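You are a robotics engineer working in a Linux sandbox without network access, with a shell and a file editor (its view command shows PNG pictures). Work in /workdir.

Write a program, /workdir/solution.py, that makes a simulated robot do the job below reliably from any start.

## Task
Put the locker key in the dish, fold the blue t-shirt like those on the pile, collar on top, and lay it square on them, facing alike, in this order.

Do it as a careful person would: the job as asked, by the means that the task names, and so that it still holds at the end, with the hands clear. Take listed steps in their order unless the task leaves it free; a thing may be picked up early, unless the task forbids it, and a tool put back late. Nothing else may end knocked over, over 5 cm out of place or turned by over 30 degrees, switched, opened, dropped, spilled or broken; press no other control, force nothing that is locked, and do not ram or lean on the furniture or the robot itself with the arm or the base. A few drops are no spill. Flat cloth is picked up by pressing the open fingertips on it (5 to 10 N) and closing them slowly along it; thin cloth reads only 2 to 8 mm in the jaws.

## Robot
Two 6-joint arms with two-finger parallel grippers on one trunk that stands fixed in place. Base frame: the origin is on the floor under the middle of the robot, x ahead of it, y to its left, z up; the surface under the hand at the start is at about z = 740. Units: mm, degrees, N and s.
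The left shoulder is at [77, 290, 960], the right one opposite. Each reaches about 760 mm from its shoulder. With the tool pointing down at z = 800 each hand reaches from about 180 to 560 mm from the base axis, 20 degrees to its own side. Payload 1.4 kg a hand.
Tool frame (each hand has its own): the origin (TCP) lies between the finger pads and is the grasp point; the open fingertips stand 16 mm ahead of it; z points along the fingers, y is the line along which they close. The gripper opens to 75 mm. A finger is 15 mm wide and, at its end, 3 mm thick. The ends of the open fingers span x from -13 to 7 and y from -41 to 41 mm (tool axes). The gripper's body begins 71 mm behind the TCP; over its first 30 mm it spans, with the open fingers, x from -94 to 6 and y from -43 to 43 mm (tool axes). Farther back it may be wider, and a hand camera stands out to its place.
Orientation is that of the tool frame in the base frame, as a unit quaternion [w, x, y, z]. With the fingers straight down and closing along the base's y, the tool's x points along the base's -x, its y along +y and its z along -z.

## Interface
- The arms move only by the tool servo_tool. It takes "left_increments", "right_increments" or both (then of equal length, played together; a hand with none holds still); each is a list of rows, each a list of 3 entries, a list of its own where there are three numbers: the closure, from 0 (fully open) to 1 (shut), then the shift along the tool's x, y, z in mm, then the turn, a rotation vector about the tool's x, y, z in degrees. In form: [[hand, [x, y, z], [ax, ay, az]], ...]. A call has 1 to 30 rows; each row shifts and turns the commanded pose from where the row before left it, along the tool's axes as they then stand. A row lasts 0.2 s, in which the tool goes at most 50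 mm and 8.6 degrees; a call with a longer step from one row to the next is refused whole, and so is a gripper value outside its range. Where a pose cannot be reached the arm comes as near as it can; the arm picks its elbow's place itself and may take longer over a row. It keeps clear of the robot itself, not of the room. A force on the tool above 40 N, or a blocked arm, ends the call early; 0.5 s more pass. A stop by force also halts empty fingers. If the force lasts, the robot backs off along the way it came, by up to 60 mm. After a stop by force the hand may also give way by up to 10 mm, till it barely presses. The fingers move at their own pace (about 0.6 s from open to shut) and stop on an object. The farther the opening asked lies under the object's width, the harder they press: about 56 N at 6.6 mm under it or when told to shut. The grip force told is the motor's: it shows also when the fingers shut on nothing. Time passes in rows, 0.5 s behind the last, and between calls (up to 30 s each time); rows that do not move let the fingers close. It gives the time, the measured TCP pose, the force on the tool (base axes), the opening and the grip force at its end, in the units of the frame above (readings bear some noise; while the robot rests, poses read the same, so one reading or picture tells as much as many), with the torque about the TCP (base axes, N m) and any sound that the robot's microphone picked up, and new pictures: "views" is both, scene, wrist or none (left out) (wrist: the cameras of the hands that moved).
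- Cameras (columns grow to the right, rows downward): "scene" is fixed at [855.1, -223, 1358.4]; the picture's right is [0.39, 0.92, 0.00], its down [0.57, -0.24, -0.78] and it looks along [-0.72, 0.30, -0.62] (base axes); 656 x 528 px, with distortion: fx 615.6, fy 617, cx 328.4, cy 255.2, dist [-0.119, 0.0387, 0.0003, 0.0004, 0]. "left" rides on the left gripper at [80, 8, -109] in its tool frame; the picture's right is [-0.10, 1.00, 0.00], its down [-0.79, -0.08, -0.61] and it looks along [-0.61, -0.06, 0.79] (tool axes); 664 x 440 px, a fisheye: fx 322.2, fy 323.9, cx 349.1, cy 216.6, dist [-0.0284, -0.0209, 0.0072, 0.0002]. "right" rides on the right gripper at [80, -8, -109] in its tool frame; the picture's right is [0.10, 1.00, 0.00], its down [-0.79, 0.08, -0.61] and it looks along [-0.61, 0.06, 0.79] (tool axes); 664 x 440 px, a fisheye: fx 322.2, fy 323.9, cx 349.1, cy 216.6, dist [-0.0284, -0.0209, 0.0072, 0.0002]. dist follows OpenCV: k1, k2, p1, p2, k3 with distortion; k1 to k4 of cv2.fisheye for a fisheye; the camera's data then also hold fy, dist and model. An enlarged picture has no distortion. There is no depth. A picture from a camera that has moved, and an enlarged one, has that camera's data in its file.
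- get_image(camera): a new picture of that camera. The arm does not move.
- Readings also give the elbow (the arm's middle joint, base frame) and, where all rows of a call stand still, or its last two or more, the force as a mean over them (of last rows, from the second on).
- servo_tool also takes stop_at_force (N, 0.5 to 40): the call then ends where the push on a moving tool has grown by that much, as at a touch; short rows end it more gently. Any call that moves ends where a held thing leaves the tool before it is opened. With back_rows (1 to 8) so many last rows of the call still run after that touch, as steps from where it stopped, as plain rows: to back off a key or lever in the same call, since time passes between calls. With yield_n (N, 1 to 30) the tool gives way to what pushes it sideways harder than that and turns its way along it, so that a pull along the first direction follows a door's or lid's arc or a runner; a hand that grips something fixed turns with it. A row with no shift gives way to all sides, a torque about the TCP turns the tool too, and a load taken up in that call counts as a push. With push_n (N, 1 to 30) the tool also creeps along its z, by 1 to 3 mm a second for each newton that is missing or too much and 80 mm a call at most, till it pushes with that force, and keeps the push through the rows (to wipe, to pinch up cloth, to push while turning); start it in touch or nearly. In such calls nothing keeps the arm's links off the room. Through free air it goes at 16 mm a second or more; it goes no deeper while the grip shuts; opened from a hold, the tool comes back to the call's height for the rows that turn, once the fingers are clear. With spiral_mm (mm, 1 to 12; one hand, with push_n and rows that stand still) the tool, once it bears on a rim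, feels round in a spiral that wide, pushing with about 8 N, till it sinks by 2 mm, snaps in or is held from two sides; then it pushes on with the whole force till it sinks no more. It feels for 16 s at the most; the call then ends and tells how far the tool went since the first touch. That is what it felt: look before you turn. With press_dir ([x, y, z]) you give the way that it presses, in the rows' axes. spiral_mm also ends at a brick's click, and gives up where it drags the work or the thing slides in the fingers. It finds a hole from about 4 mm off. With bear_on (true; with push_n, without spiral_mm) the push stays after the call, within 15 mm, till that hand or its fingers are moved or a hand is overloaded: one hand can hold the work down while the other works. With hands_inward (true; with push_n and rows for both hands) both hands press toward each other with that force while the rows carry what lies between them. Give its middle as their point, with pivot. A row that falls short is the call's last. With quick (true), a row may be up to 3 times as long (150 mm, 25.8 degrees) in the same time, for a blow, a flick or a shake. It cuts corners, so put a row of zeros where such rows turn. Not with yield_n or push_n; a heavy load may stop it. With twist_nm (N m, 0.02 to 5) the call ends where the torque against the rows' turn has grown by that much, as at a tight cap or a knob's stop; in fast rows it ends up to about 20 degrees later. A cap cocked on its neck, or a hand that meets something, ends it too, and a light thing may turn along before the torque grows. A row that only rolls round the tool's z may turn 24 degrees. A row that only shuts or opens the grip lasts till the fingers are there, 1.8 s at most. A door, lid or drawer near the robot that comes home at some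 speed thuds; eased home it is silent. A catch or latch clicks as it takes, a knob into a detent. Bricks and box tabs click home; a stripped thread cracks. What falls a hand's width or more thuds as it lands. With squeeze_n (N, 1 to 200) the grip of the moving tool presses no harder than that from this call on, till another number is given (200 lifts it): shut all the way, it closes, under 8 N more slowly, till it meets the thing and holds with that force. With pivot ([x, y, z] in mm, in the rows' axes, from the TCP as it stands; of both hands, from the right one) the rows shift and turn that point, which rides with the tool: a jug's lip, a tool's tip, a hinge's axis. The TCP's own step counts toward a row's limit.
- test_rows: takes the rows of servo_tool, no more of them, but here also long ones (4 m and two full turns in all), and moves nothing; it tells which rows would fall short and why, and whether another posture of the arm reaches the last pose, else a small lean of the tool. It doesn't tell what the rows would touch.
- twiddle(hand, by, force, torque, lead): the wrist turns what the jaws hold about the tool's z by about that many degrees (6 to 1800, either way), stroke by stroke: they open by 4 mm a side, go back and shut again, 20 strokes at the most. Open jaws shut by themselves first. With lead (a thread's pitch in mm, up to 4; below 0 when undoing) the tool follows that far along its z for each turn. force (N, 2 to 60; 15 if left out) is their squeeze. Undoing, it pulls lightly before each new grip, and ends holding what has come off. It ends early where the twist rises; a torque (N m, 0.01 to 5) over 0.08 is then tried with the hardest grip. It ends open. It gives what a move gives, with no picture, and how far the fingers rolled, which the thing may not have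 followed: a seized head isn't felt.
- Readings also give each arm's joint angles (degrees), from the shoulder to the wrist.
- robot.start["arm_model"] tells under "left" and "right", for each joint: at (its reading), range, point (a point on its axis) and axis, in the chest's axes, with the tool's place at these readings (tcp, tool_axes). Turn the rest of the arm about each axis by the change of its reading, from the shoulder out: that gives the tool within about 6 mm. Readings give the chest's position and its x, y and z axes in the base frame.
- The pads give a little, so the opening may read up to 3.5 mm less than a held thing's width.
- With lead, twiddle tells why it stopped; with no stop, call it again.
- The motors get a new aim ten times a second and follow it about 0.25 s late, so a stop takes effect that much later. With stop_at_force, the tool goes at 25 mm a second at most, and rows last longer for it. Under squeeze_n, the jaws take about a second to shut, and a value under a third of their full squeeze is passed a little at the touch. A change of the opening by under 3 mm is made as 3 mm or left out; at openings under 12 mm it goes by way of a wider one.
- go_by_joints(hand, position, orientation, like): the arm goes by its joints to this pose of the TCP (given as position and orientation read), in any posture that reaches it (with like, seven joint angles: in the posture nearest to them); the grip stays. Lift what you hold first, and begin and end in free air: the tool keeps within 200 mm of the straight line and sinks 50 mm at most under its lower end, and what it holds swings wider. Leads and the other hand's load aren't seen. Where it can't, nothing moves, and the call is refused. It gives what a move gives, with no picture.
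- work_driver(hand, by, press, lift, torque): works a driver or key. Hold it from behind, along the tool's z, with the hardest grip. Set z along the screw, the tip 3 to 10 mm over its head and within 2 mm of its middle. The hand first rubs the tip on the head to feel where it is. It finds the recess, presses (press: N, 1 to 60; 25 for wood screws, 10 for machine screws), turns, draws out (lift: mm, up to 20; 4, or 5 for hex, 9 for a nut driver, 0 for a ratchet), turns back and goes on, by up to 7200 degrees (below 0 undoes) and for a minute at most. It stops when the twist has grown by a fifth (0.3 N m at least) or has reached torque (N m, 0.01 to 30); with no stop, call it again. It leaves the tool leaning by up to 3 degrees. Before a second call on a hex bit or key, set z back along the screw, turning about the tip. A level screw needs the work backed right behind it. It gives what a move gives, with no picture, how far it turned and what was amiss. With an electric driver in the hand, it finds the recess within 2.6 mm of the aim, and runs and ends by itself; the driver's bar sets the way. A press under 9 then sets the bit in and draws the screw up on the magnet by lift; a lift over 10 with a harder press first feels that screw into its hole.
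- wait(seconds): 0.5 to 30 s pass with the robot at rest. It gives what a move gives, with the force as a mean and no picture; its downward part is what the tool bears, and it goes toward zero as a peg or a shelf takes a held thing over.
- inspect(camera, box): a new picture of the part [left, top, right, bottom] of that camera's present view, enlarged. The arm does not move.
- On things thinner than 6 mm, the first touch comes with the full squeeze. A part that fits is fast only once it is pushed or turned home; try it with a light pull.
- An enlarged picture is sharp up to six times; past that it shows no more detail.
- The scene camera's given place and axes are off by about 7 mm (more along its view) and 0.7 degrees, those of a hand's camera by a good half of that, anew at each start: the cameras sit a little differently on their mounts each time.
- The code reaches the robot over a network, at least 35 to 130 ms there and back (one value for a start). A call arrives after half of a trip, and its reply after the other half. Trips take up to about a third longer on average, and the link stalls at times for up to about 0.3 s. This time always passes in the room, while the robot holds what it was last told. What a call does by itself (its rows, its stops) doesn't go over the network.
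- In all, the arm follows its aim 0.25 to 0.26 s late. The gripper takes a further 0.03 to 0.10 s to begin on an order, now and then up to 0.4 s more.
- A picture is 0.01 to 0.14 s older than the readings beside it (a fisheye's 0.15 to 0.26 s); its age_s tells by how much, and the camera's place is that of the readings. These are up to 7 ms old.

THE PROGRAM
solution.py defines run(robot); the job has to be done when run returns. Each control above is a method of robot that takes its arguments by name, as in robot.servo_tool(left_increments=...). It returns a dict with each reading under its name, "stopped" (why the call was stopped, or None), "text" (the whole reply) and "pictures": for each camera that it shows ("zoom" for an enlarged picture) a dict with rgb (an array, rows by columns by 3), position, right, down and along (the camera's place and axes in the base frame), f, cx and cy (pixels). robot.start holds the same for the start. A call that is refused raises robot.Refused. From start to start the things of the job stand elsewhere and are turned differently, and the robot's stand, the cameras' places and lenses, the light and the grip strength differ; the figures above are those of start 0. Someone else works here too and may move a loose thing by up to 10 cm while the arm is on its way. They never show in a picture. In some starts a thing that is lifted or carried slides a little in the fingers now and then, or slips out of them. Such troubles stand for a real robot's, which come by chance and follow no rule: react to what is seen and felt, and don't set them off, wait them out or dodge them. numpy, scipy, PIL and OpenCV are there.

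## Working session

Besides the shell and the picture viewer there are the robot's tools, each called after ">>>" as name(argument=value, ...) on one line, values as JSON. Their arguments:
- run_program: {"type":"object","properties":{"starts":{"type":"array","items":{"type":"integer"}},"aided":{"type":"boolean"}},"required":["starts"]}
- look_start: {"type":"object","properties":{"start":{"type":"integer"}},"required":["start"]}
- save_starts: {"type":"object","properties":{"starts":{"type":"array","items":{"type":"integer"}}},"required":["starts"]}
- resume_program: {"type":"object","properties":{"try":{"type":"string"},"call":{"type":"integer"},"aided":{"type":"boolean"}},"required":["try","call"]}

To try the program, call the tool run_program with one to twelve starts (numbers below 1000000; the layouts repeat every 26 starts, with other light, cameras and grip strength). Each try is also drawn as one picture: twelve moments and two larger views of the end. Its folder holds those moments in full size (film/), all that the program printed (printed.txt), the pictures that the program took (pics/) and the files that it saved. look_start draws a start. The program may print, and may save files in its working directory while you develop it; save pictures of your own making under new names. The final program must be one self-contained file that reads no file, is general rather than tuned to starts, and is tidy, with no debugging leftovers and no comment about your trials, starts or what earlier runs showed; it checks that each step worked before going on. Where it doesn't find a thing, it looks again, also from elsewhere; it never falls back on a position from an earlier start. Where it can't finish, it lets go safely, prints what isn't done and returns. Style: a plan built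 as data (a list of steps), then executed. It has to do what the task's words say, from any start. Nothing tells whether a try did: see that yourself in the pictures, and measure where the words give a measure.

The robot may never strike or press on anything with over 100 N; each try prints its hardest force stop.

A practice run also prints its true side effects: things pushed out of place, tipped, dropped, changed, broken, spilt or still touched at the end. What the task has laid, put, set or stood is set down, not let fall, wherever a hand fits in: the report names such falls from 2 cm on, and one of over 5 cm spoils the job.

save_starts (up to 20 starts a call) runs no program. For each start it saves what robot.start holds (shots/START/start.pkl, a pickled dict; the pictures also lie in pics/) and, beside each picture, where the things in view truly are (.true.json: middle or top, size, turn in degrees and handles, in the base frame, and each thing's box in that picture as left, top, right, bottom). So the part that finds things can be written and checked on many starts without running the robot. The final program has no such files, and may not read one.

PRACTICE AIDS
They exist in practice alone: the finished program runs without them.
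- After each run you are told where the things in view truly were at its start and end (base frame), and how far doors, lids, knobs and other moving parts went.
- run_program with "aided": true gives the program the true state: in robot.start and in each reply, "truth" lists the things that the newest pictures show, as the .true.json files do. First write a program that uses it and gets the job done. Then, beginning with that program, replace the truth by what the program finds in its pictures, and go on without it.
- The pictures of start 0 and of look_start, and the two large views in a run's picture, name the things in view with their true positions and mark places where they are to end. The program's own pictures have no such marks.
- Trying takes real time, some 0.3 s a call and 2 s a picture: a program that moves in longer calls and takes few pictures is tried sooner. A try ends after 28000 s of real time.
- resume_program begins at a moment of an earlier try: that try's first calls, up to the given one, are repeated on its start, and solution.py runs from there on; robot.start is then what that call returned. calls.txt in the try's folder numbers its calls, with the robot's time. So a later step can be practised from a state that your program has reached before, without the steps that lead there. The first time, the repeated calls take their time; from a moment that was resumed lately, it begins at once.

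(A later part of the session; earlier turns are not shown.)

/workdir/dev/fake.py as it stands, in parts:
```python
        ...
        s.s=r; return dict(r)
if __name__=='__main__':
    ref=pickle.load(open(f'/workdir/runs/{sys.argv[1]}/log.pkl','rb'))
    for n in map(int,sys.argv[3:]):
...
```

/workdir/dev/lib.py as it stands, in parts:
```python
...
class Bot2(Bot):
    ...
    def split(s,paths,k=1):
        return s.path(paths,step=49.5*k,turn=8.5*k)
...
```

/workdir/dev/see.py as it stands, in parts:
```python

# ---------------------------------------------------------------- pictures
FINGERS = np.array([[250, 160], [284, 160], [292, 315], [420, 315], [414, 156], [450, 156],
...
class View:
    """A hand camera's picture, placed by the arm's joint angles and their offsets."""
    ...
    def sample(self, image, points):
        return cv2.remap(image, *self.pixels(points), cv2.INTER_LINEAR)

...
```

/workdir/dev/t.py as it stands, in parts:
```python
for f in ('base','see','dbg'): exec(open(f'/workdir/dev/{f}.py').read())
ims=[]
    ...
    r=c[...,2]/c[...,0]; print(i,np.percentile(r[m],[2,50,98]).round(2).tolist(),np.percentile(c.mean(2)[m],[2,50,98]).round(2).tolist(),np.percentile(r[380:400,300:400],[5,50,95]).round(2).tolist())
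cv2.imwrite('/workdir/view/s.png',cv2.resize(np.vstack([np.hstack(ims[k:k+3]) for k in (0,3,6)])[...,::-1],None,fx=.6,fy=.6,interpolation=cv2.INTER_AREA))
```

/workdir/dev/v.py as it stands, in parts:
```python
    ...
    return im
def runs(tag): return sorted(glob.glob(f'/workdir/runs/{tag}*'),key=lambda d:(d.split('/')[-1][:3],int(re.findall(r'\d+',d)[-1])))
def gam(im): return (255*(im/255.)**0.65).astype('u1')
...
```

>>> run_program(starts=[3,29,55,81,107,133,159,185,211,237,263,289], aided=true)

```text
start 3: the program ran to its end; ended at 89 s after 25 calls; force stops 0; side effects: none; picture: runs/013_start3/film.png
truly, at the start (base frame, mm): locker key middle [339.0, -194.0, 748.0], turned 101.0 degrees; dish top [479.0, 390.0, 744.0], turned -88.0 degrees; blue t-shirt middle [467.0, 16.0, 755.0], its own corners (two of the hem, then the upper outer ends) [[648.0, 304.0, 742.0], [287.0, 276.0, 742.0], [372.0, 12.0, 741.0], [561.0, 31.0, 741.0]], the middle of its top edge [453.0, -71.0, 772.0], 39% lying open; dish middle [479.0, 390.0, 752.0], turned -88.0 degrees
truly, at the end (base frame, mm): locker key middle [294.0, -520.0, 748.0], turned 41.0 degrees; dish top [423.0, 513.0, 744.0], turned -86.0 degrees; blue t-shirt middle [425.0, 77.0, 748.0], its own corners (two of the hem, then the upper outer ends) [[361.0, -280.0, 748.0], [463.0, -269.0, 743.0], [317.0, 237.0, 741.0], [494.0, 265.0, 745.0]], the middle of its top edge [432.0, 375.0, 742.0], 47% lying open

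start 29: the program crashed; ended at 63 s after 22 calls; force stops 1, the hardest at 40 N; side effects: crew tee is still touched; picture: runs/013_start29/film.png
truly, at the start (base frame, mm): locker key middle [339.0, -194.0, 748.0], turned 101.0 degrees; dish top [479.0, 390.0, 744.0], turned -88.0 degrees; blue t-shirt middle [467.0, 16.0, 755.0], its own corners (two of the hem, then the upper outer ends) [[648.0, 304.0, 742.0], [287.0, 276.0, 742.0], [372.0, 12.0, 741.0], [561.0, 31.0, 741.0]], the middle of its top edge [453.0, -71.0, 772.0], 39% lying open; dish middle [479.0, 390.0, 752.0], turned -88.0 degrees; folded blue t-shirt middle [542.0, -453.0, 769.0], turned -78.0 degrees; folded blue t-shirt middle [558.0, -452.0, 749.0], turned -80.0 degrees
truly, at the end (base frame, mm): dish top [424.0, 514.0, 744.0], turned -86.0 degrees; blue t-shirt middle [422.0, 46.0, 749.0], its own corners (two of the hem, then the upper outer ends) [[239.0, 226.0, 742.0], [389.0, -173.0, 778.0], [446.0, -168.0, 741.0], [509.0, 273.0, 748.0]], the middle of its top edge [547.0, 68.0, 742.0], 40% lying open; dish middle [424.0, 514.0, 752.0], turned -86.0 degrees
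Traceback (most recent call last):
  File "solution.py", line 350, in run
    try: job(a,v)
         ~~~^^^^^
  File "solution.py", line 373, in job
    a.move(l,r,views='scene'); let_go(a,back=12); look(a); dbg(truth(a)); look(a,1)
    ~~~~~~^^^^^^^^^^^^^^^^^^^
  File "solution.py", line 205, in move
    self.play({h: p + p[-1:] * rest for h, p in paths.items()}, **options)
    ~~~~~~~~~^^^^^^^^^^^^^^^^^^^^^^^^^^^^^^^^^^^^^^^^^^^^^^^^^^^^^^^^^^^^^
  File "solution.py", line 183, in play
    raise Trouble('the arm stopped: %s' % self.now['stopped'])
<run_path>.Trouble: the arm stopped: stopped in row 6 (left hand): the force on the tool passed its limit at 40 N (the readings are from after the stop); the commanded pose is now the measured one

start 55: the program ran to its end; ended at 87 s after 25 calls; force stops 0; side effects: none; picture: runs/013_start55/film.png
truly, at the start (base frame, mm): locker key middle [339.0, -194.0, 748.0], turned 101.0 degrees; dish top [479.0, 390.0, 744.0], turned -88.0 degrees; blue t-shirt middle [467.0, 16.0, 755.0], its own corners (two of the hem, then the upper outer ends) [[648.0, 304.0, 742.0], [287.0, 276.0, 742.0], [372.0, 12.0, 741.0], [561.0, 31.0, 741.0]], the middle of its top edge [453.0, -71.0, 772.0], 39% lying open; dish middle [479.0, 390.0, 752.0], turned -88.0 degrees
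truly, at the end (base frame, mm): locker key middle [291.0, -525.0, 748.0], turned 41.0 degrees; dish top [424.0, 514.0, 744.0], turned -86.0 degrees; blue t-shirt middle [422.0, 82.0, 751.0], its own corners (two of the hem, then the upper outer ends) [[376.0, -272.0, 742.0], [479.0, -262.0, 741.0], [366.0, 238.0, 741.0], [449.0, 266.0, 748.0]], the middle of its top edge [444.0, 373.0, 742.0], 48% lying open

start 81: the program ran to its end; ended at 86 s after 25 calls; force stops 0; side effects: none; picture: runs/013_start81/film.png
truly, at the start (base frame, mm): locker key middle [339.0, -194.0, 748.0], turned 101.0 degrees; dish top [479.0, 390.0, 744.0], turned -88.0 degrees; blue t-shirt middle [467.0, 16.0, 755.0], its own corners (two of the hem, then the upper outer ends) [[648.0, 304.0, 742.0], [287.0, 276.0, 742.0], [372.0, 12.0, 741.0], [561.0, 31.0, 741.0]], the middle of its top edge [453.0, -71.0, 772.0], 39% lying open; dish middle [479.0, 390.0, 752.0], turned -88.0 degrees
truly, at the end (base frame, mm): locker key middle [293.0, -523.0, 748.0], turned 42.0 degrees; dish top [421.0, 512.0, 744.0], turned -86.0 degrees; blue t-shirt middle [420.0, 83.0, 748.0], its own corners (two of the hem, then the upper outer ends) [[382.0, -270.0, 743.0], [451.0, -260.0, 741.0], [340.0, 238.0, 741.0], [480.0, 262.0, 754.0]], the middle of its top edge [428.0, 391.0, 742.0], 49% lying open

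start 107: the program crashed; ended at 12 s after 3 calls; force stops 0; side effects: none; picture: runs/013_start107/film.png
truly, at the start (base frame, mm): locker key middle [339.0, -194.0, 748.0], turned 101.0 degrees; dish top [479.0, 390.0, 744.0], turned -88.0 degrees; blue t-shirt middle [467.0, 16.0, 755.0], its own corners (two of the hem, then the upper outer ends) [[648.0, 304.0, 742.0], [287.0, 276.0, 742.0], [372.0, 12.0, 741.0], [561.0, 31.0, 741.0]], the middle of its top edge [453.0, -71.0, 772.0], 39% lying open
truly, at the end (base frame, mm): locker key middle [339.0, -194.0, 748.0], turned 101.0 degrees; dish top [479.0, 390.0, 744.0], turned -88.0 degrees; blue t-shirt middle [467.0, 16.0, 755.0], its own corners (two of the hem, then the upper outer ends) [[648.0, 304.0, 742.0], [287.0, 276.0, 742.0], [372.0, 12.0, 741.0], [561.0, 31.0, 741.0]], the middle of its top edge [453.0, -71.0, 772.0], 39% lying open
Traceback (most recent call last):
  File "solution.py", line 350, in run
    try: job(a,v)
         ~~~^^^^^
  File "solution.py", line 354, in job
    clear_up(a); hem_grips(a); yc=40
    ~~~~~~~~^^^
  File "solution.py", line 323, in clear_up
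    n=wrap(d['yaw'],90); dw=upright('left',level(d['centre'],14)+51*toward(n+90),n,.55)
           ~^^^^^^^
TypeError: 'NoneType' object is not subscriptable

start 133: the program ran to its end; ended at 89 s after 25 calls; force stops 0; side effects: none; picture: runs/013_start133/film.png
truly, at the start (base frame, mm): locker key middle [339.0, -194.0, 748.0], turned 101.0 degrees; dish top [479.0, 390.0, 744.0], turned -88.0 degrees; blue t-shirt middle [467.0, 16.0, 755.0], its own corners (two of the hem, then the upper outer ends) [[648.0, 304.0, 742.0], [287.0, 276.0, 742.0], [372.0, 12.0, 741.0], [561.0, 31.0, 741.0]], the middle of its top edge [453.0, -71.0, 772.0], 39% lying open; dish middle [479.0, 390.0, 752.0], turned -88.0 degrees
truly, at the end (base frame, mm): locker key middle [294.0, -523.0, 748.0], turned 39.0 degrees; dish top [422.0, 515.0, 744.0], turned -86.0 degrees; blue t-shirt middle [404.0, 78.0, 749.0], its own corners (two of the hem, then the upper outer ends) [[334.0, -263.0, 742.0], [458.0, -272.0, 742.0], [374.0, 228.0, 741.0], [364.0, 286.0, 747.0]], the middle of its top edge [453.0, 380.0, 742.0], 49% lying open

start 159: the program ran to its end; ended at 88 s after 25 calls; force stops 0; side effects: none; picture: runs/013_start159/film.png
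truly, at the start (base frame, mm): locker key middle [339.0, -194.0, 748.0], turned 101.0 degrees; dish top [479.0, 390.0, 744.0], turned -88.0 degrees; blue t-shirt middle [467.0, 16.0, 755.0], its own corners (two of the hem, then the upper outer ends) [[648.0, 304.0, 742.0], [287.0, 276.0, 742.0], [372.0, 12.0, 741.0], [561.0, 31.0, 741.0]], the middle of its top edge [453.0, -71.0, 772.0], 39% lying open; dish middle [479.0, 390.0, 752.0], turned -88.0 degrees
truly, at the end (base frame, mm): locker key middle [292.0, -522.0, 748.0], turned 41.0 degrees; dish top [423.0, 514.0, 744.0], turned -86.0 degrees; blue t-shirt middle [411.0, 88.0, 747.0], its own corners (two of the hem, then the upper outer ends) [[344.0, -268.0, 742.0], [410.0, -247.0, 741.0], [325.0, 258.0, 741.0], [451.0, 268.0, 745.0]], the middle of its top edge [428.0, 393.0, 742.0], 50% lying open

start 185: the program ran to its end; ended at 71 s after 25 calls; force stops 0; side effects: crew tee is still touched; picture: runs/013_start185/film.png
truly, at the start (base frame, mm): locker key middle [339.0, -194.0, 748.0], turned 101.0 degrees; dish top [479.0, 390.0, 744.0], turned -88.0 degrees; blue t-shirt middle [467.0, 16.0, 755.0], its own corners (two of the hem, then the upper outer ends) [[648.0, 304.0, 742.0], [287.0, 276.0, 742.0], [372.0, 12.0, 741.0], [561.0, 31.0, 741.0]], the middle of its top edge [453.0, -71.0, 772.0], 39% lying open; dish middle [479.0, 390.0, 752.0], turned -88.0 degrees
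truly, at the end (base frame, mm): dish top [423.0, 517.0, 744.0], turned -86.0 degrees; blue t-shirt middle [437.0, 86.0, 750.0], its own corners (two of the hem, then the upper outer ends) [[224.0, 183.0, 721.0], [398.0, -142.0, 772.0], [483.0, -183.0, 753.0], [544.0, 302.0, 757.0]], the middle of its top edge [560.0, 103.0, 742.0], 40% lying open; dish middle [423.0, 517.0, 752.0], turned -86.0 degrees

start 211: the program ran to its end; ended at 88 s after 25 calls; force stops 0; side effects: none; picture: runs/013_start211/film.png
truly, at the start (base frame, mm): locker key middle [339.0, -194.0, 748.0], turned 101.0 degrees; dish top [479.0, 390.0, 744.0], turned -88.0 degrees; blue t-shirt middle [467.0, 16.0, 755.0], its own corners (two of the hem, then the upper outer ends) [[648.0, 304.0, 742.0], [287.0, 276.0, 742.0], [372.0, 12.0, 741.0], [561.0, 31.0, 741.0]], the middle of its top edge [453.0, -71.0, 772.0], 39% lying open; dish middle [479.0, 390.0, 752.0], turned -88.0 degrees
truly, at the end (base frame, mm): locker key middle [293.0, -525.0, 748.0], turned 41.0 degrees; dish top [422.0, 513.0, 744.0], turned -86.0 degrees; blue t-shirt middle [432.0, 83.0, 749.0], its own corners (two of the hem, then the upper outer ends) [[372.0, -287.0, 742.0], [454.0, -259.0, 742.0], [332.0, 267.0, 741.0], [505.0, 259.0, 753.0]], the middle of its top edge [392.0, 378.0, 742.0], 45% lying open

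start 237: the program ran to its end; ended at 87 s after 25 calls; force stops 0; side effects: none; picture: runs/013_start237/film.png
truly, at the start (base frame, mm): locker key middle [339.0, -194.0, 748.0], turned 101.0 degrees; dish top [479.0, 390.0, 744.0], turned -88.0 degrees; blue t-shirt middle [467.0, 16.0, 755.0], its own corners (two of the hem, then the upper outer ends) [[648.0, 304.0, 742.0], [287.0, 276.0, 742.0], [372.0, 12.0, 741.0], [561.0, 31.0, 741.0]], the middle of its top edge [453.0, -71.0, 772.0], 39% lying open; dish middle [479.0, 390.0, 752.0], turned -88.0 degrees
truly, at the end (base frame, mm): locker key middle [291.0, -522.0, 748.0], turned 40.0 degrees; dish top [423.0, 512.0, 744.0], turned -86.0 degrees; blue t-shirt middle [419.0, 96.0, 749.0], its own corners (two of the hem, then the upper outer ends) [[375.0, -271.0, 742.0], [429.0, -254.0, 741.0], [310.0, 272.0, 741.0], [450.0, 267.0, 745.0]], the middle of its top edge [422.0, 353.0, 751.0], 44% lying open

start 263: the program ran to its end; ended at 89 s after 25 calls; force stops 0; side effects: none; picture: runs/013_start263/film.png
truly, at the start (base frame, mm): locker key middle [339.0, -194.0, 748.0], turned 101.0 degrees; dish top [479.0, 390.0, 744.0], turned -88.0 degrees; blue t-shirt middle [467.0, 16.0, 755.0], its own corners (two of the hem, then the upper outer ends) [[648.0, 304.0, 742.0], [287.0, 276.0, 742.0], [372.0, 12.0, 741.0], [561.0, 31.0, 741.0]], the middle of its top edge [453.0, -71.0, 772.0], 39% lying open; dish middle [479.0, 390.0, 752.0], turned -88.0 degrees
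truly, at the end (base frame, mm): locker key middle [292.0, -520.0, 748.0], turned 42.0 degrees; dish top [425.0, 514.0, 744.0], turned -86.0 degrees; blue t-shirt middle [408.0, 83.0, 747.0], its own corners (two of the hem, then the upper outer ends) [[371.0, -273.0, 742.0], [419.0, -277.0, 742.0], [287.0, 249.0, 741.0], [477.0, 273.0, 745.0]], the middle of its top edge [429.0, 389.0, 742.0], 47% lying open

start 289: the program ran to its end; ended at 87 s after 25 calls; force stops 0; side effects: none; picture: runs/013_start289/film.png
truly, at the start (base frame, mm): locker key middle [339.0, -194.0, 748.0], turned 101.0 degrees; dish top [479.0, 390.0, 744.0], turned -88.0 degrees; blue t-shirt middle [467.0, 16.0, 755.0], its own corners (two of the hem, then the upper outer ends) [[648.0, 304.0, 742.0], [287.0, 276.0, 742.0], [372.0, 12.0, 741.0], [561.0, 31.0, 741.0]], the middle of its top edge [453.0, -71.0, 772.0], 39% lying open; folded blue t-shirt middle [542.0, -453.0, 769.0], turned -78.0 degrees; folded blue t-shirt middle [558.0, -452.0, 749.0], turned -80.0 degrees; dish middle [479.0, 390.0, 752.0], turned -88.0 degrees
truly, at the end (base frame, mm): locker key middle [291.0, -523.0, 748.0], turned 41.0 degrees; dish top [424.0, 515.0, 744.0], turned -86.0 degrees; blue t-shirt middle [416.0, 93.0, 747.0], its own corners (two of the hem, then the upper outer ends) [[359.0, -278.0, 742.0], [440.0, -246.0, 745.0], [336.0, 270.0, 741.0], [474.0, 257.0, 744.0]], the middle of its top edge [404.0, 397.0, 742.0], 50% lying open
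```

```bash
cd /workdir; cat > dev/o.py <<'E'
import sys,glob,re
for f in ('base','see','dbg'): exec(open(f'/workdir/dev/{f}.py').read())
def runs(tag):
    if '_' in tag:
        t,ns=tag.split('_',1); return [d for n in ns.split('+') for d in glob.glob(f'/workdir/runs/{t}_start{n}')]
    return sorted(glob.glob(f'/workdir/runs/{tag}*'),key=lambda d:(d.split('/')[-1][:3],int(re.findall(r'\d+',d)[-1])))
def load(d): return pickle.load(open(d+'/log.pkl','rb'))
def gam(im):
    return (255*np.clip(im/np.percentile(im.mean(2),92)*1.0,0,1)**0.65).astype('u1')
def gridp(box,res,z=745):
    XX,YY=np.meshgrid(np.arange(box[1],box[0],-res),np.arange(box[3],box[2],-res),indexing='ij'); return np.dstack([XX,YY,np.full_like(XX,z,float)])
def ortho(w,box,res=1.5,z=745):
    im=w.sample(gam(w.rgb),gridp(box,res,z))
    for x in range(200,box[1],100):
        for y in range(-900,1000,100): cv2.circle(im,(int((box[3]-y)/res),int((box[1]-x)/res)),4 if y==0 and x==500 else 2,(255,255,0),-1)
    return im
def sheet(ims,cols,width,lab):
    h=int(width*ims[0].shape[0]/ims[0].shape[1]); out=[]
    for im,l in zip(ims,lab):
        im=cv2.resize(im,(width,h),interpolation=cv2.INTER_AREA); cv2.putText(im,l,(3,14),0,.5,(255,40,40),1,cv2.LINE_AA); out.append(im)
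    while len(out)%cols: out.append(out[0]*0)
    cv2.imwrite('/workdir/view/s.png',np.vstack([np.hstack(out[i:i+cols]) for i in range(0,len(out),cols)])[...,::-1])
if __name__=='__main__':
    # o.py tag cols width box idx:cam[:r] ...
    ims=[];lab=[];box=eval(sys.argv[4])
    for tag in sys.argv[1].split(','):
      for d in runs(tag):
        try: log=load(d)
        except Exception as e: print(d,e); continue
        for spec in sys.argv[5:]:
            s=spec.split(':'); cam={'l':'left','r':'right','s':'scene'}[s[1]]
            try: r=log[int(s[0])]; c=r['pictures'][cam]
            except Exception: print('missing',d,spec); continue
            off=log[-1].get('offsets',{}).get(cam,np.zeros(6))
            ims.append(gam(c['rgb']) if len(s)>2 or cam=='scene' else ortho(View(r,cam,off),box)); lab.append(d.split('start')[-1]+' '+spec)
    sheet(ims,int(sys.argv[2]),int(sys.argv[3]),lab)
E
cut -c1-330 runs/013_start55/dbg.txt; python3 dev/o.py 013 4 450 200,720,-330,420 18:l
```

```text
#1 t=3.0 (4s) srl | l [ 297  430 1252] e[-1  1  1] F[ 2 -3 -2] g75.0 | r [ 298 -428 1250] e[ 0  0 -1] F[ 0  2 -3] g75.0  
#2 t=7.7 (5s) srl | l [ 226  149 1132] e[0 3 1] F[1 0 1] g75.0 | r [ 334 -220 1325] e[-1  0  0] F[ 0 -2 -1] g75.0  
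#3 t=11.1 (4s) srl | l [ 335  219 1325] e[ 0 -1  0] F[-1  2 -3] g75.0 | r [ 228 -149 1131] e[ 1 -3  1] F[1 0 2] g75.0  
#4 t=15.2 (3s) rl | l [478 438 843] e[ 1 -3  7] F[2 0 3] g33.9 | r [ 340 -201  831] e[-1  5  4] F[0 1 2] g75.0  
#5 t=16.5 (1s)  | l [481 439 775] e[ 4 -2  9] F[-4 -2  2] g33.9 | r [ 341 -201  762] e[0 5 4] F[1 2 1] g75.0  
#6 t=18.2 (1s)  | l [480 439 772] e[ 2 -2  6] F[-4 -1  1] g3.4 | r [ 340 -202  760] e[-1  3  3] F[0 2 2] g31.4  
#7 t=21.4 (3s)  | l [421 573 774] e[ 3 -8  8] F[-4 -5  1] g3.4 | r [ 286 -522  764] e[ 1 -2  5] F[0 0 1] g31.4  
#8 t=22.5 (1s)  | l [420 577 773] e[ 3 -4  7] F[-3 -2  0] g30.5 | r [ 285 -522  764] e[ 0 -2  5] F[0 0 1] g75.0  
#9 t=24.2 (1s)  | l [416 576 957] e[ 0 -3 -9] F[-5 -4 -3] g30.5 | r [ 283 -519  953] e[-2  1 -6] F[-1  1 -2] g75.0  
#10 t=28.4 (2s)  | l [ 252  563 1008] e[ 3  4 -4] F[2 2 1] g75.0 | r [303 248 825] e[ 1 -2  5] F[ 1  1 -1] g45.4  
#11 t=31.6 (17s)  | l [ 252  563 1008] e[ 3  4 -4] F[3 2 2] g75.0 | r [309 254 761] e[15 23 41] F[-2 -7  7] g3.1  
#12 t=34.8 (27s) s | l [436 292 914] e[-4  2  2] F[-7  0 -2] g45.1 | r [ 310 -117  809] e[ 0  3 -3] F[ 3  4 -1] g3.1  
#13 t=36.2 (13s) l | l [473 252 827] e[-4  3  5] F[-4  0  0] g45.1 | r [ 309 -118  810] e[-1  2 -2] F[ 1  3 -1] g3.1  
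#14 t=39.4 (32s)  | l [474 249 758] e[ 7 -1 15] F[2 0 6] g2.2 | r [ 309 -119  810] e[-1  1 -2] F[ 3  3 -1] g3.1  
#15 t=46.0 (55s)  | l [ 513  267 1322] e[ 4 -3 -9] F[ 5 -2  7] g2.2 | r [ 512 -188 1323] e[ 3  4 -9] F[4 0 3] g3.1  
#16 t=51.6 (47s)  | l [274 184 772] e[ 8 -2  3] F[3 0 1] g2.2 | r [ 427 -236  777] e[ 4 11  8] F[0 2 3] g2.8  
#17 t=53.8 (17s)  | l [264 187 896] e[-3  1 -3] F[-1  1 -3] g26.3 | r [ 421 -244  891] e[-3  3 -8] F[-3  0 -3] g25.8  
#18 t=57.2 (5s) srl | l [ 298  431 1250] e[-1  2 -1] F[ 1 -2 -4] g75.0 | r [ 299 -428 1250] e[ 1  0 -1] F[ 1  2 -4] g75.0  
{'name': 'blue t-shirt', 'centre': [438.0, 33.0, 750.0], 'corners': [[518.0, 329.0, 751.0], [248.0, 175.0, 752.0], [410.0, -248.0, 754.0], [577.0, -138.0, 744.0]], 'top_z': 786.0, 'own_corners': [[254.0, 181.0, 744.0], [423.0, -216.0, 769.0], [504.0, -202.0, 742.0], [518.0, 281.0, 766.0]], 'lies_open': 0.39, 'neck': [586.0, 64.0
#19 t=61.0 (4s) rl | l [516 185 831] e[1 1 9] F[-10   4   0] g45.1 | r [309  94 826] e[ 3 -4  4] F[-5 -8 -1] g45.4  ['left hand out of reach, approached as far as the arm can: row 16 (row 16: the arm would meet the other arm; short by 4.0 mm and 0.0 degrees)']
47.0 26.0
Way(tip=array([548.2, 183.1, 740. ]), roll=np.float64(-1.6602823689828057), grip=None, lean=array([ 6. , -0.2,  0. ]), step=48.0) Way(tip=array([294.8,  92.9, 740. ]), roll=np.float64(23.059100151351085), grip=None, lean=array([0., 0., 0.]), step=48.0)
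#20 t=64.3 (21s)  | l [545 181 760] e[10 -6 24] F[-2  1  5] g3.1 | r [298  90 762] e[ 8  7 22] F[-1 -1  7] g3.4  
#21 t=69.2 (48s) s | l [ 306  362 1290] e[-4 -1 -3] F[ 0 -2 -3] g3.1 | r [ 311 -263 1288] e[ 1  4 -4] F[-1  3  2] g3.4  
{'name': 'blue t-shirt', 'centre': [325.0, 87.0, 1099.0], 'corners': [[297.0, 397.0, 1078.0], [302.0, -275.0, 1223.0], [331.0, -271.0, 1279.0], [341.0, 394.0, 1229.0]], 'top_z': 1292.0, 'own_corners': [[306.0, -273.0, 1212.0], [333.0, -265.0, 923.0], [387.0, 251.0, 817.0], [269.0, 271.0, 1084.0]], 'lies_open': 0.15, 'neck': [329
#22 t=74.8 (41s) s | l [294 365 772] e[1 0 5] F[ 2 -2  4] g3.1 | r [ 298 -262  767] e[4 3 0] F[2 0 4] g3.1  
#23 t=77.6 (11s)  | l [286 364 900] e[-2 -1  1] F[-4 -1 -1] g26.3 | r [ 285 -268  900] e[-3 -3  1] F[-4  1  0] g26.3  
#24 t=82.4 (5s) srl | l [ 294  432 1253] e[-4  3  2] F[ 0 -1 -4] g75.0 | r [ 300 -430 1250] e[ 1 -2 -1] F[ 1  3 -5] g75.0  
{'name': 'blue t-shirt', 'centre': [422.0, 82.0, 751.0], 'corners': [[511.0, 402.0, 751.0], [300.0, 348.0, 749.0], [299.0, -275.0, 746.0], [554.0, -260.0, 742.0]], 'top_z': 783.0, 'own_corners': [[376.0, -272.0, 742.0], [479.0, -262.0, 741.0], [366.0, 238.0, 741.0], [449.0, 266.0, 748.0]], 'lies_open': 0.48, 'neck': [444.0, 373.
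#25 t=87.0 (5s) srl | l [ 223  150 1136] e[-4  4  5] F[1 0 3] g75.0 | r [ 334 -221 1326] e[0 0 2] F[ 1 -1  1] g75.0  
missing /workdir/runs/013_start107 18:l
```

View /workdir/view/s.png

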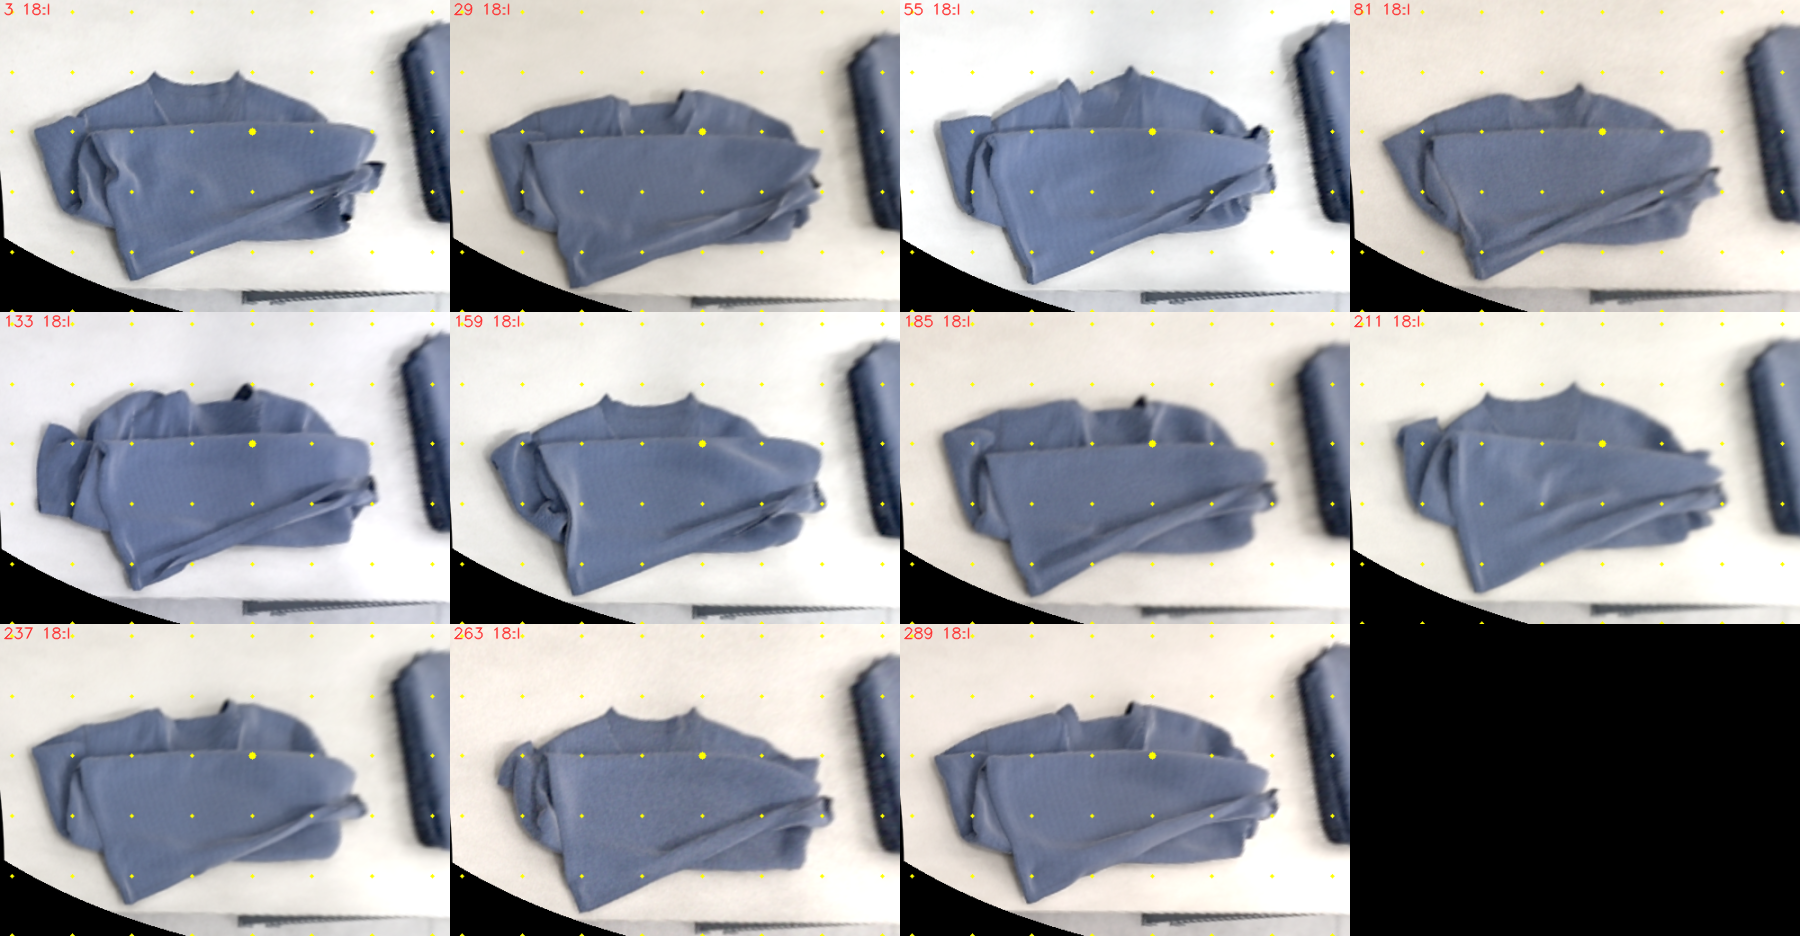

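```bash
cd /workdir && python3 dev/o.py 013_3+55+81+133+159+211+237+263+289 3 600 230,680,-350,460 25:l; sed -n '19,30p' runs/013_start29/dbg.txt | cut -c1-420;  sed -n '19,30p' runs/013_start185/dbg.txt | grep '^#' | cut -c1-320
```

```text
{'name': 'blue t-shirt', 'centre': [427.0, 41.0, 750.0], 'corners': [[502.0, 338.0, 741.0], [246.0, 198.0, 742.0], [377.0, -229.0, 744.0], [548.0, -172.0, 745.0]], 'top_z': 789.0, 'own_corners': [[246.0, 198.0, 742.0], [423.0, -213.0, 775.0], [446.0, -168.0, 741.0], [509.0, 273.0, 747.0]], 'lies_open': 0.39, 'neck': [547.0, 67.0, 742.0]}
#19 t=59.6 (4s) rl | l [494 180 830] e[-2  3  8] F[-1  0  0] g44.8 | r [301 111 824] e[ 2 -4  2] F[-4 -9  0] g44.4  ['left hand out of reach, approached as far as the arm can: row 16 (row 16: the arm would meet the other arm; short by 4.0 mm and 0.0 degrees)']
69.0 26.0
Way(tip=array([549.7, 169.2, 740. ]), roll=np.float64(-8.130102354155978), grip=None, lean=array([ 5.9, -0.8,  0. ]), step=48.0) Way(tip=array([287.1, 110.1, 740. ]), roll=np.float64(23.29946326068254), grip=None, lean=array([0., 0., 0.]), step=48.0)
#20 t=60.4 (1s)  | l [502 178 820] e[-34   5  85] F[-8  2  0] g44.8 | r [297 111 806] e[14 11 68] F[3 4 0] g44.4  ['left hand out of reach, approached as far as the arm can: row 1 (row 1: the arm would meet the other arm; short by 12.0 mm and 1.0 degrees)']
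#21 t=61.7 (2s) s | l [516 174 852] e[ 206 -176 -440] F[-2  1 -2] g0.0 | r [297 112 814] e[ -13  366 -478] F[-1 -2 -1] g0.0  ['left hand out of reach, approached as far as the arm can: row 1 (row 1: the arm would meet the other arm; short by 5.0 mm and 0.0 degrees)', 'right hand out of reach, approached as far as the arm can: row 1 (row 1: the arm would meet the other arm; short by 27.0 mm and 2.0 degrees)']
{'name': 'blue t-shirt', 'centre': [427.0, 41.0, 750.0], 'corners': [[502.0, 338.0, 741.0], [246.0, 198.0, 742.0], [377.0, -229.0, 744.0], [548.0, -172.0, 745.0]], 'top_z': 789.0, 'own_corners': [[246.0, 198.0, 742.0], [423.0, -213.0, 775.0], [446.0, -168.0, 741.0], [509.0, 273.0, 747.0]], 'lies_open': 0.39, 'neck': [547.0, 67.0, 742.0]}
#22 t=63.5 (10s) s | l [514 211 760] e[ 221 -141   -7] F[0 0 1] g0.0 | r [268 166 761] e[-26 418  -6] F[1 1 1] g0.0 stopped in row 6 (left hand): the force on the tool passed its limit at 40 N (the readings are from after the stop); the commanded pose is now the measured one ['stops so far: 1, the hardest at 40 N', 'stopped in row 6 (left hand): the force on the tool passed its limit at 40 N (the readings are from af
#19 t=59.7 (4s) rl | l [516 180 826] e[0 1 4] F[-3  0  0] g44.8 | r [302  94 823] e[ 2 -3  1] F[-3 -6  0] g45.1  
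#20 t=62.9 (24s)  | l [562 170 760] e[12 -7 27] F[-2  0  7] g2.9 | r [308 101 762] e[ 5 10 24] F[0 0 8] g3.2  
#21 t=64.1 (13s) s | l [560 171 801] e[ 250 -192 -492] F[ 2  0 -1] g2.9 | r [306  97 784] e[  -4  363 -509] F[ 2  2 -2] g3.2  ['right hand out of reach, approached as far as the arm can: row 3 (row 3: the arm would meet the other arm; short by 15.0 mm and 0.0 degrees)']
#22 t=66.0 (24s) s | l [580 220 760] e[ 287 -145   -7] F[-3 -1 11] g2.6 | r [282 179 759] e[-11 444  -8] F[ 1 -3 16] g2.6  ["left hand out of reach, approached as far as the arm can: row 4 (row 4: the arm can't take that pose from this posture; short by 10.0 mm and 2.0 degrees)"]
#23 t=68.1 (18s)  | l [568 216 766] e[ 280 -149 -133] F[-1  2  5] g26.2 | r [287 150 765] e[  -1  415 -134] F[3 4 6] g25.9  ["left hand out of reach, approached as far as the arm can: row 7 (row 7: the arm can't take that pose from this posture; short by 16.0 mm and 5.0 degrees)"]
#24 t=69.2 (11s) srl | l [553 203 772] e[ 255 -226 -479] F[-2  2 -1] g34.2 | r [272  87 777] e[ -26  516 -474] F[ 4  3 -2] g33.9  ["left hand out of reach, approached as far as the arm can: row 3 (row 3: the arm can't take that pose from this posture; short by 20.0 mm and 8.0 degrees)"]
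#25 t=70.5 (12s) srl | l [554 201 775] e[ 327   55 -355] F[1 2 0] g74.2 | r [284  94 788] e[ -51  314 -537] F[-3 -3  0] g74.9  ["left hand out of reach, approached as far as the arm can: row 1 (row 1: the arm can't take that pose from this posture; short by 15.0 mm and 4.0 degrees)"]
```

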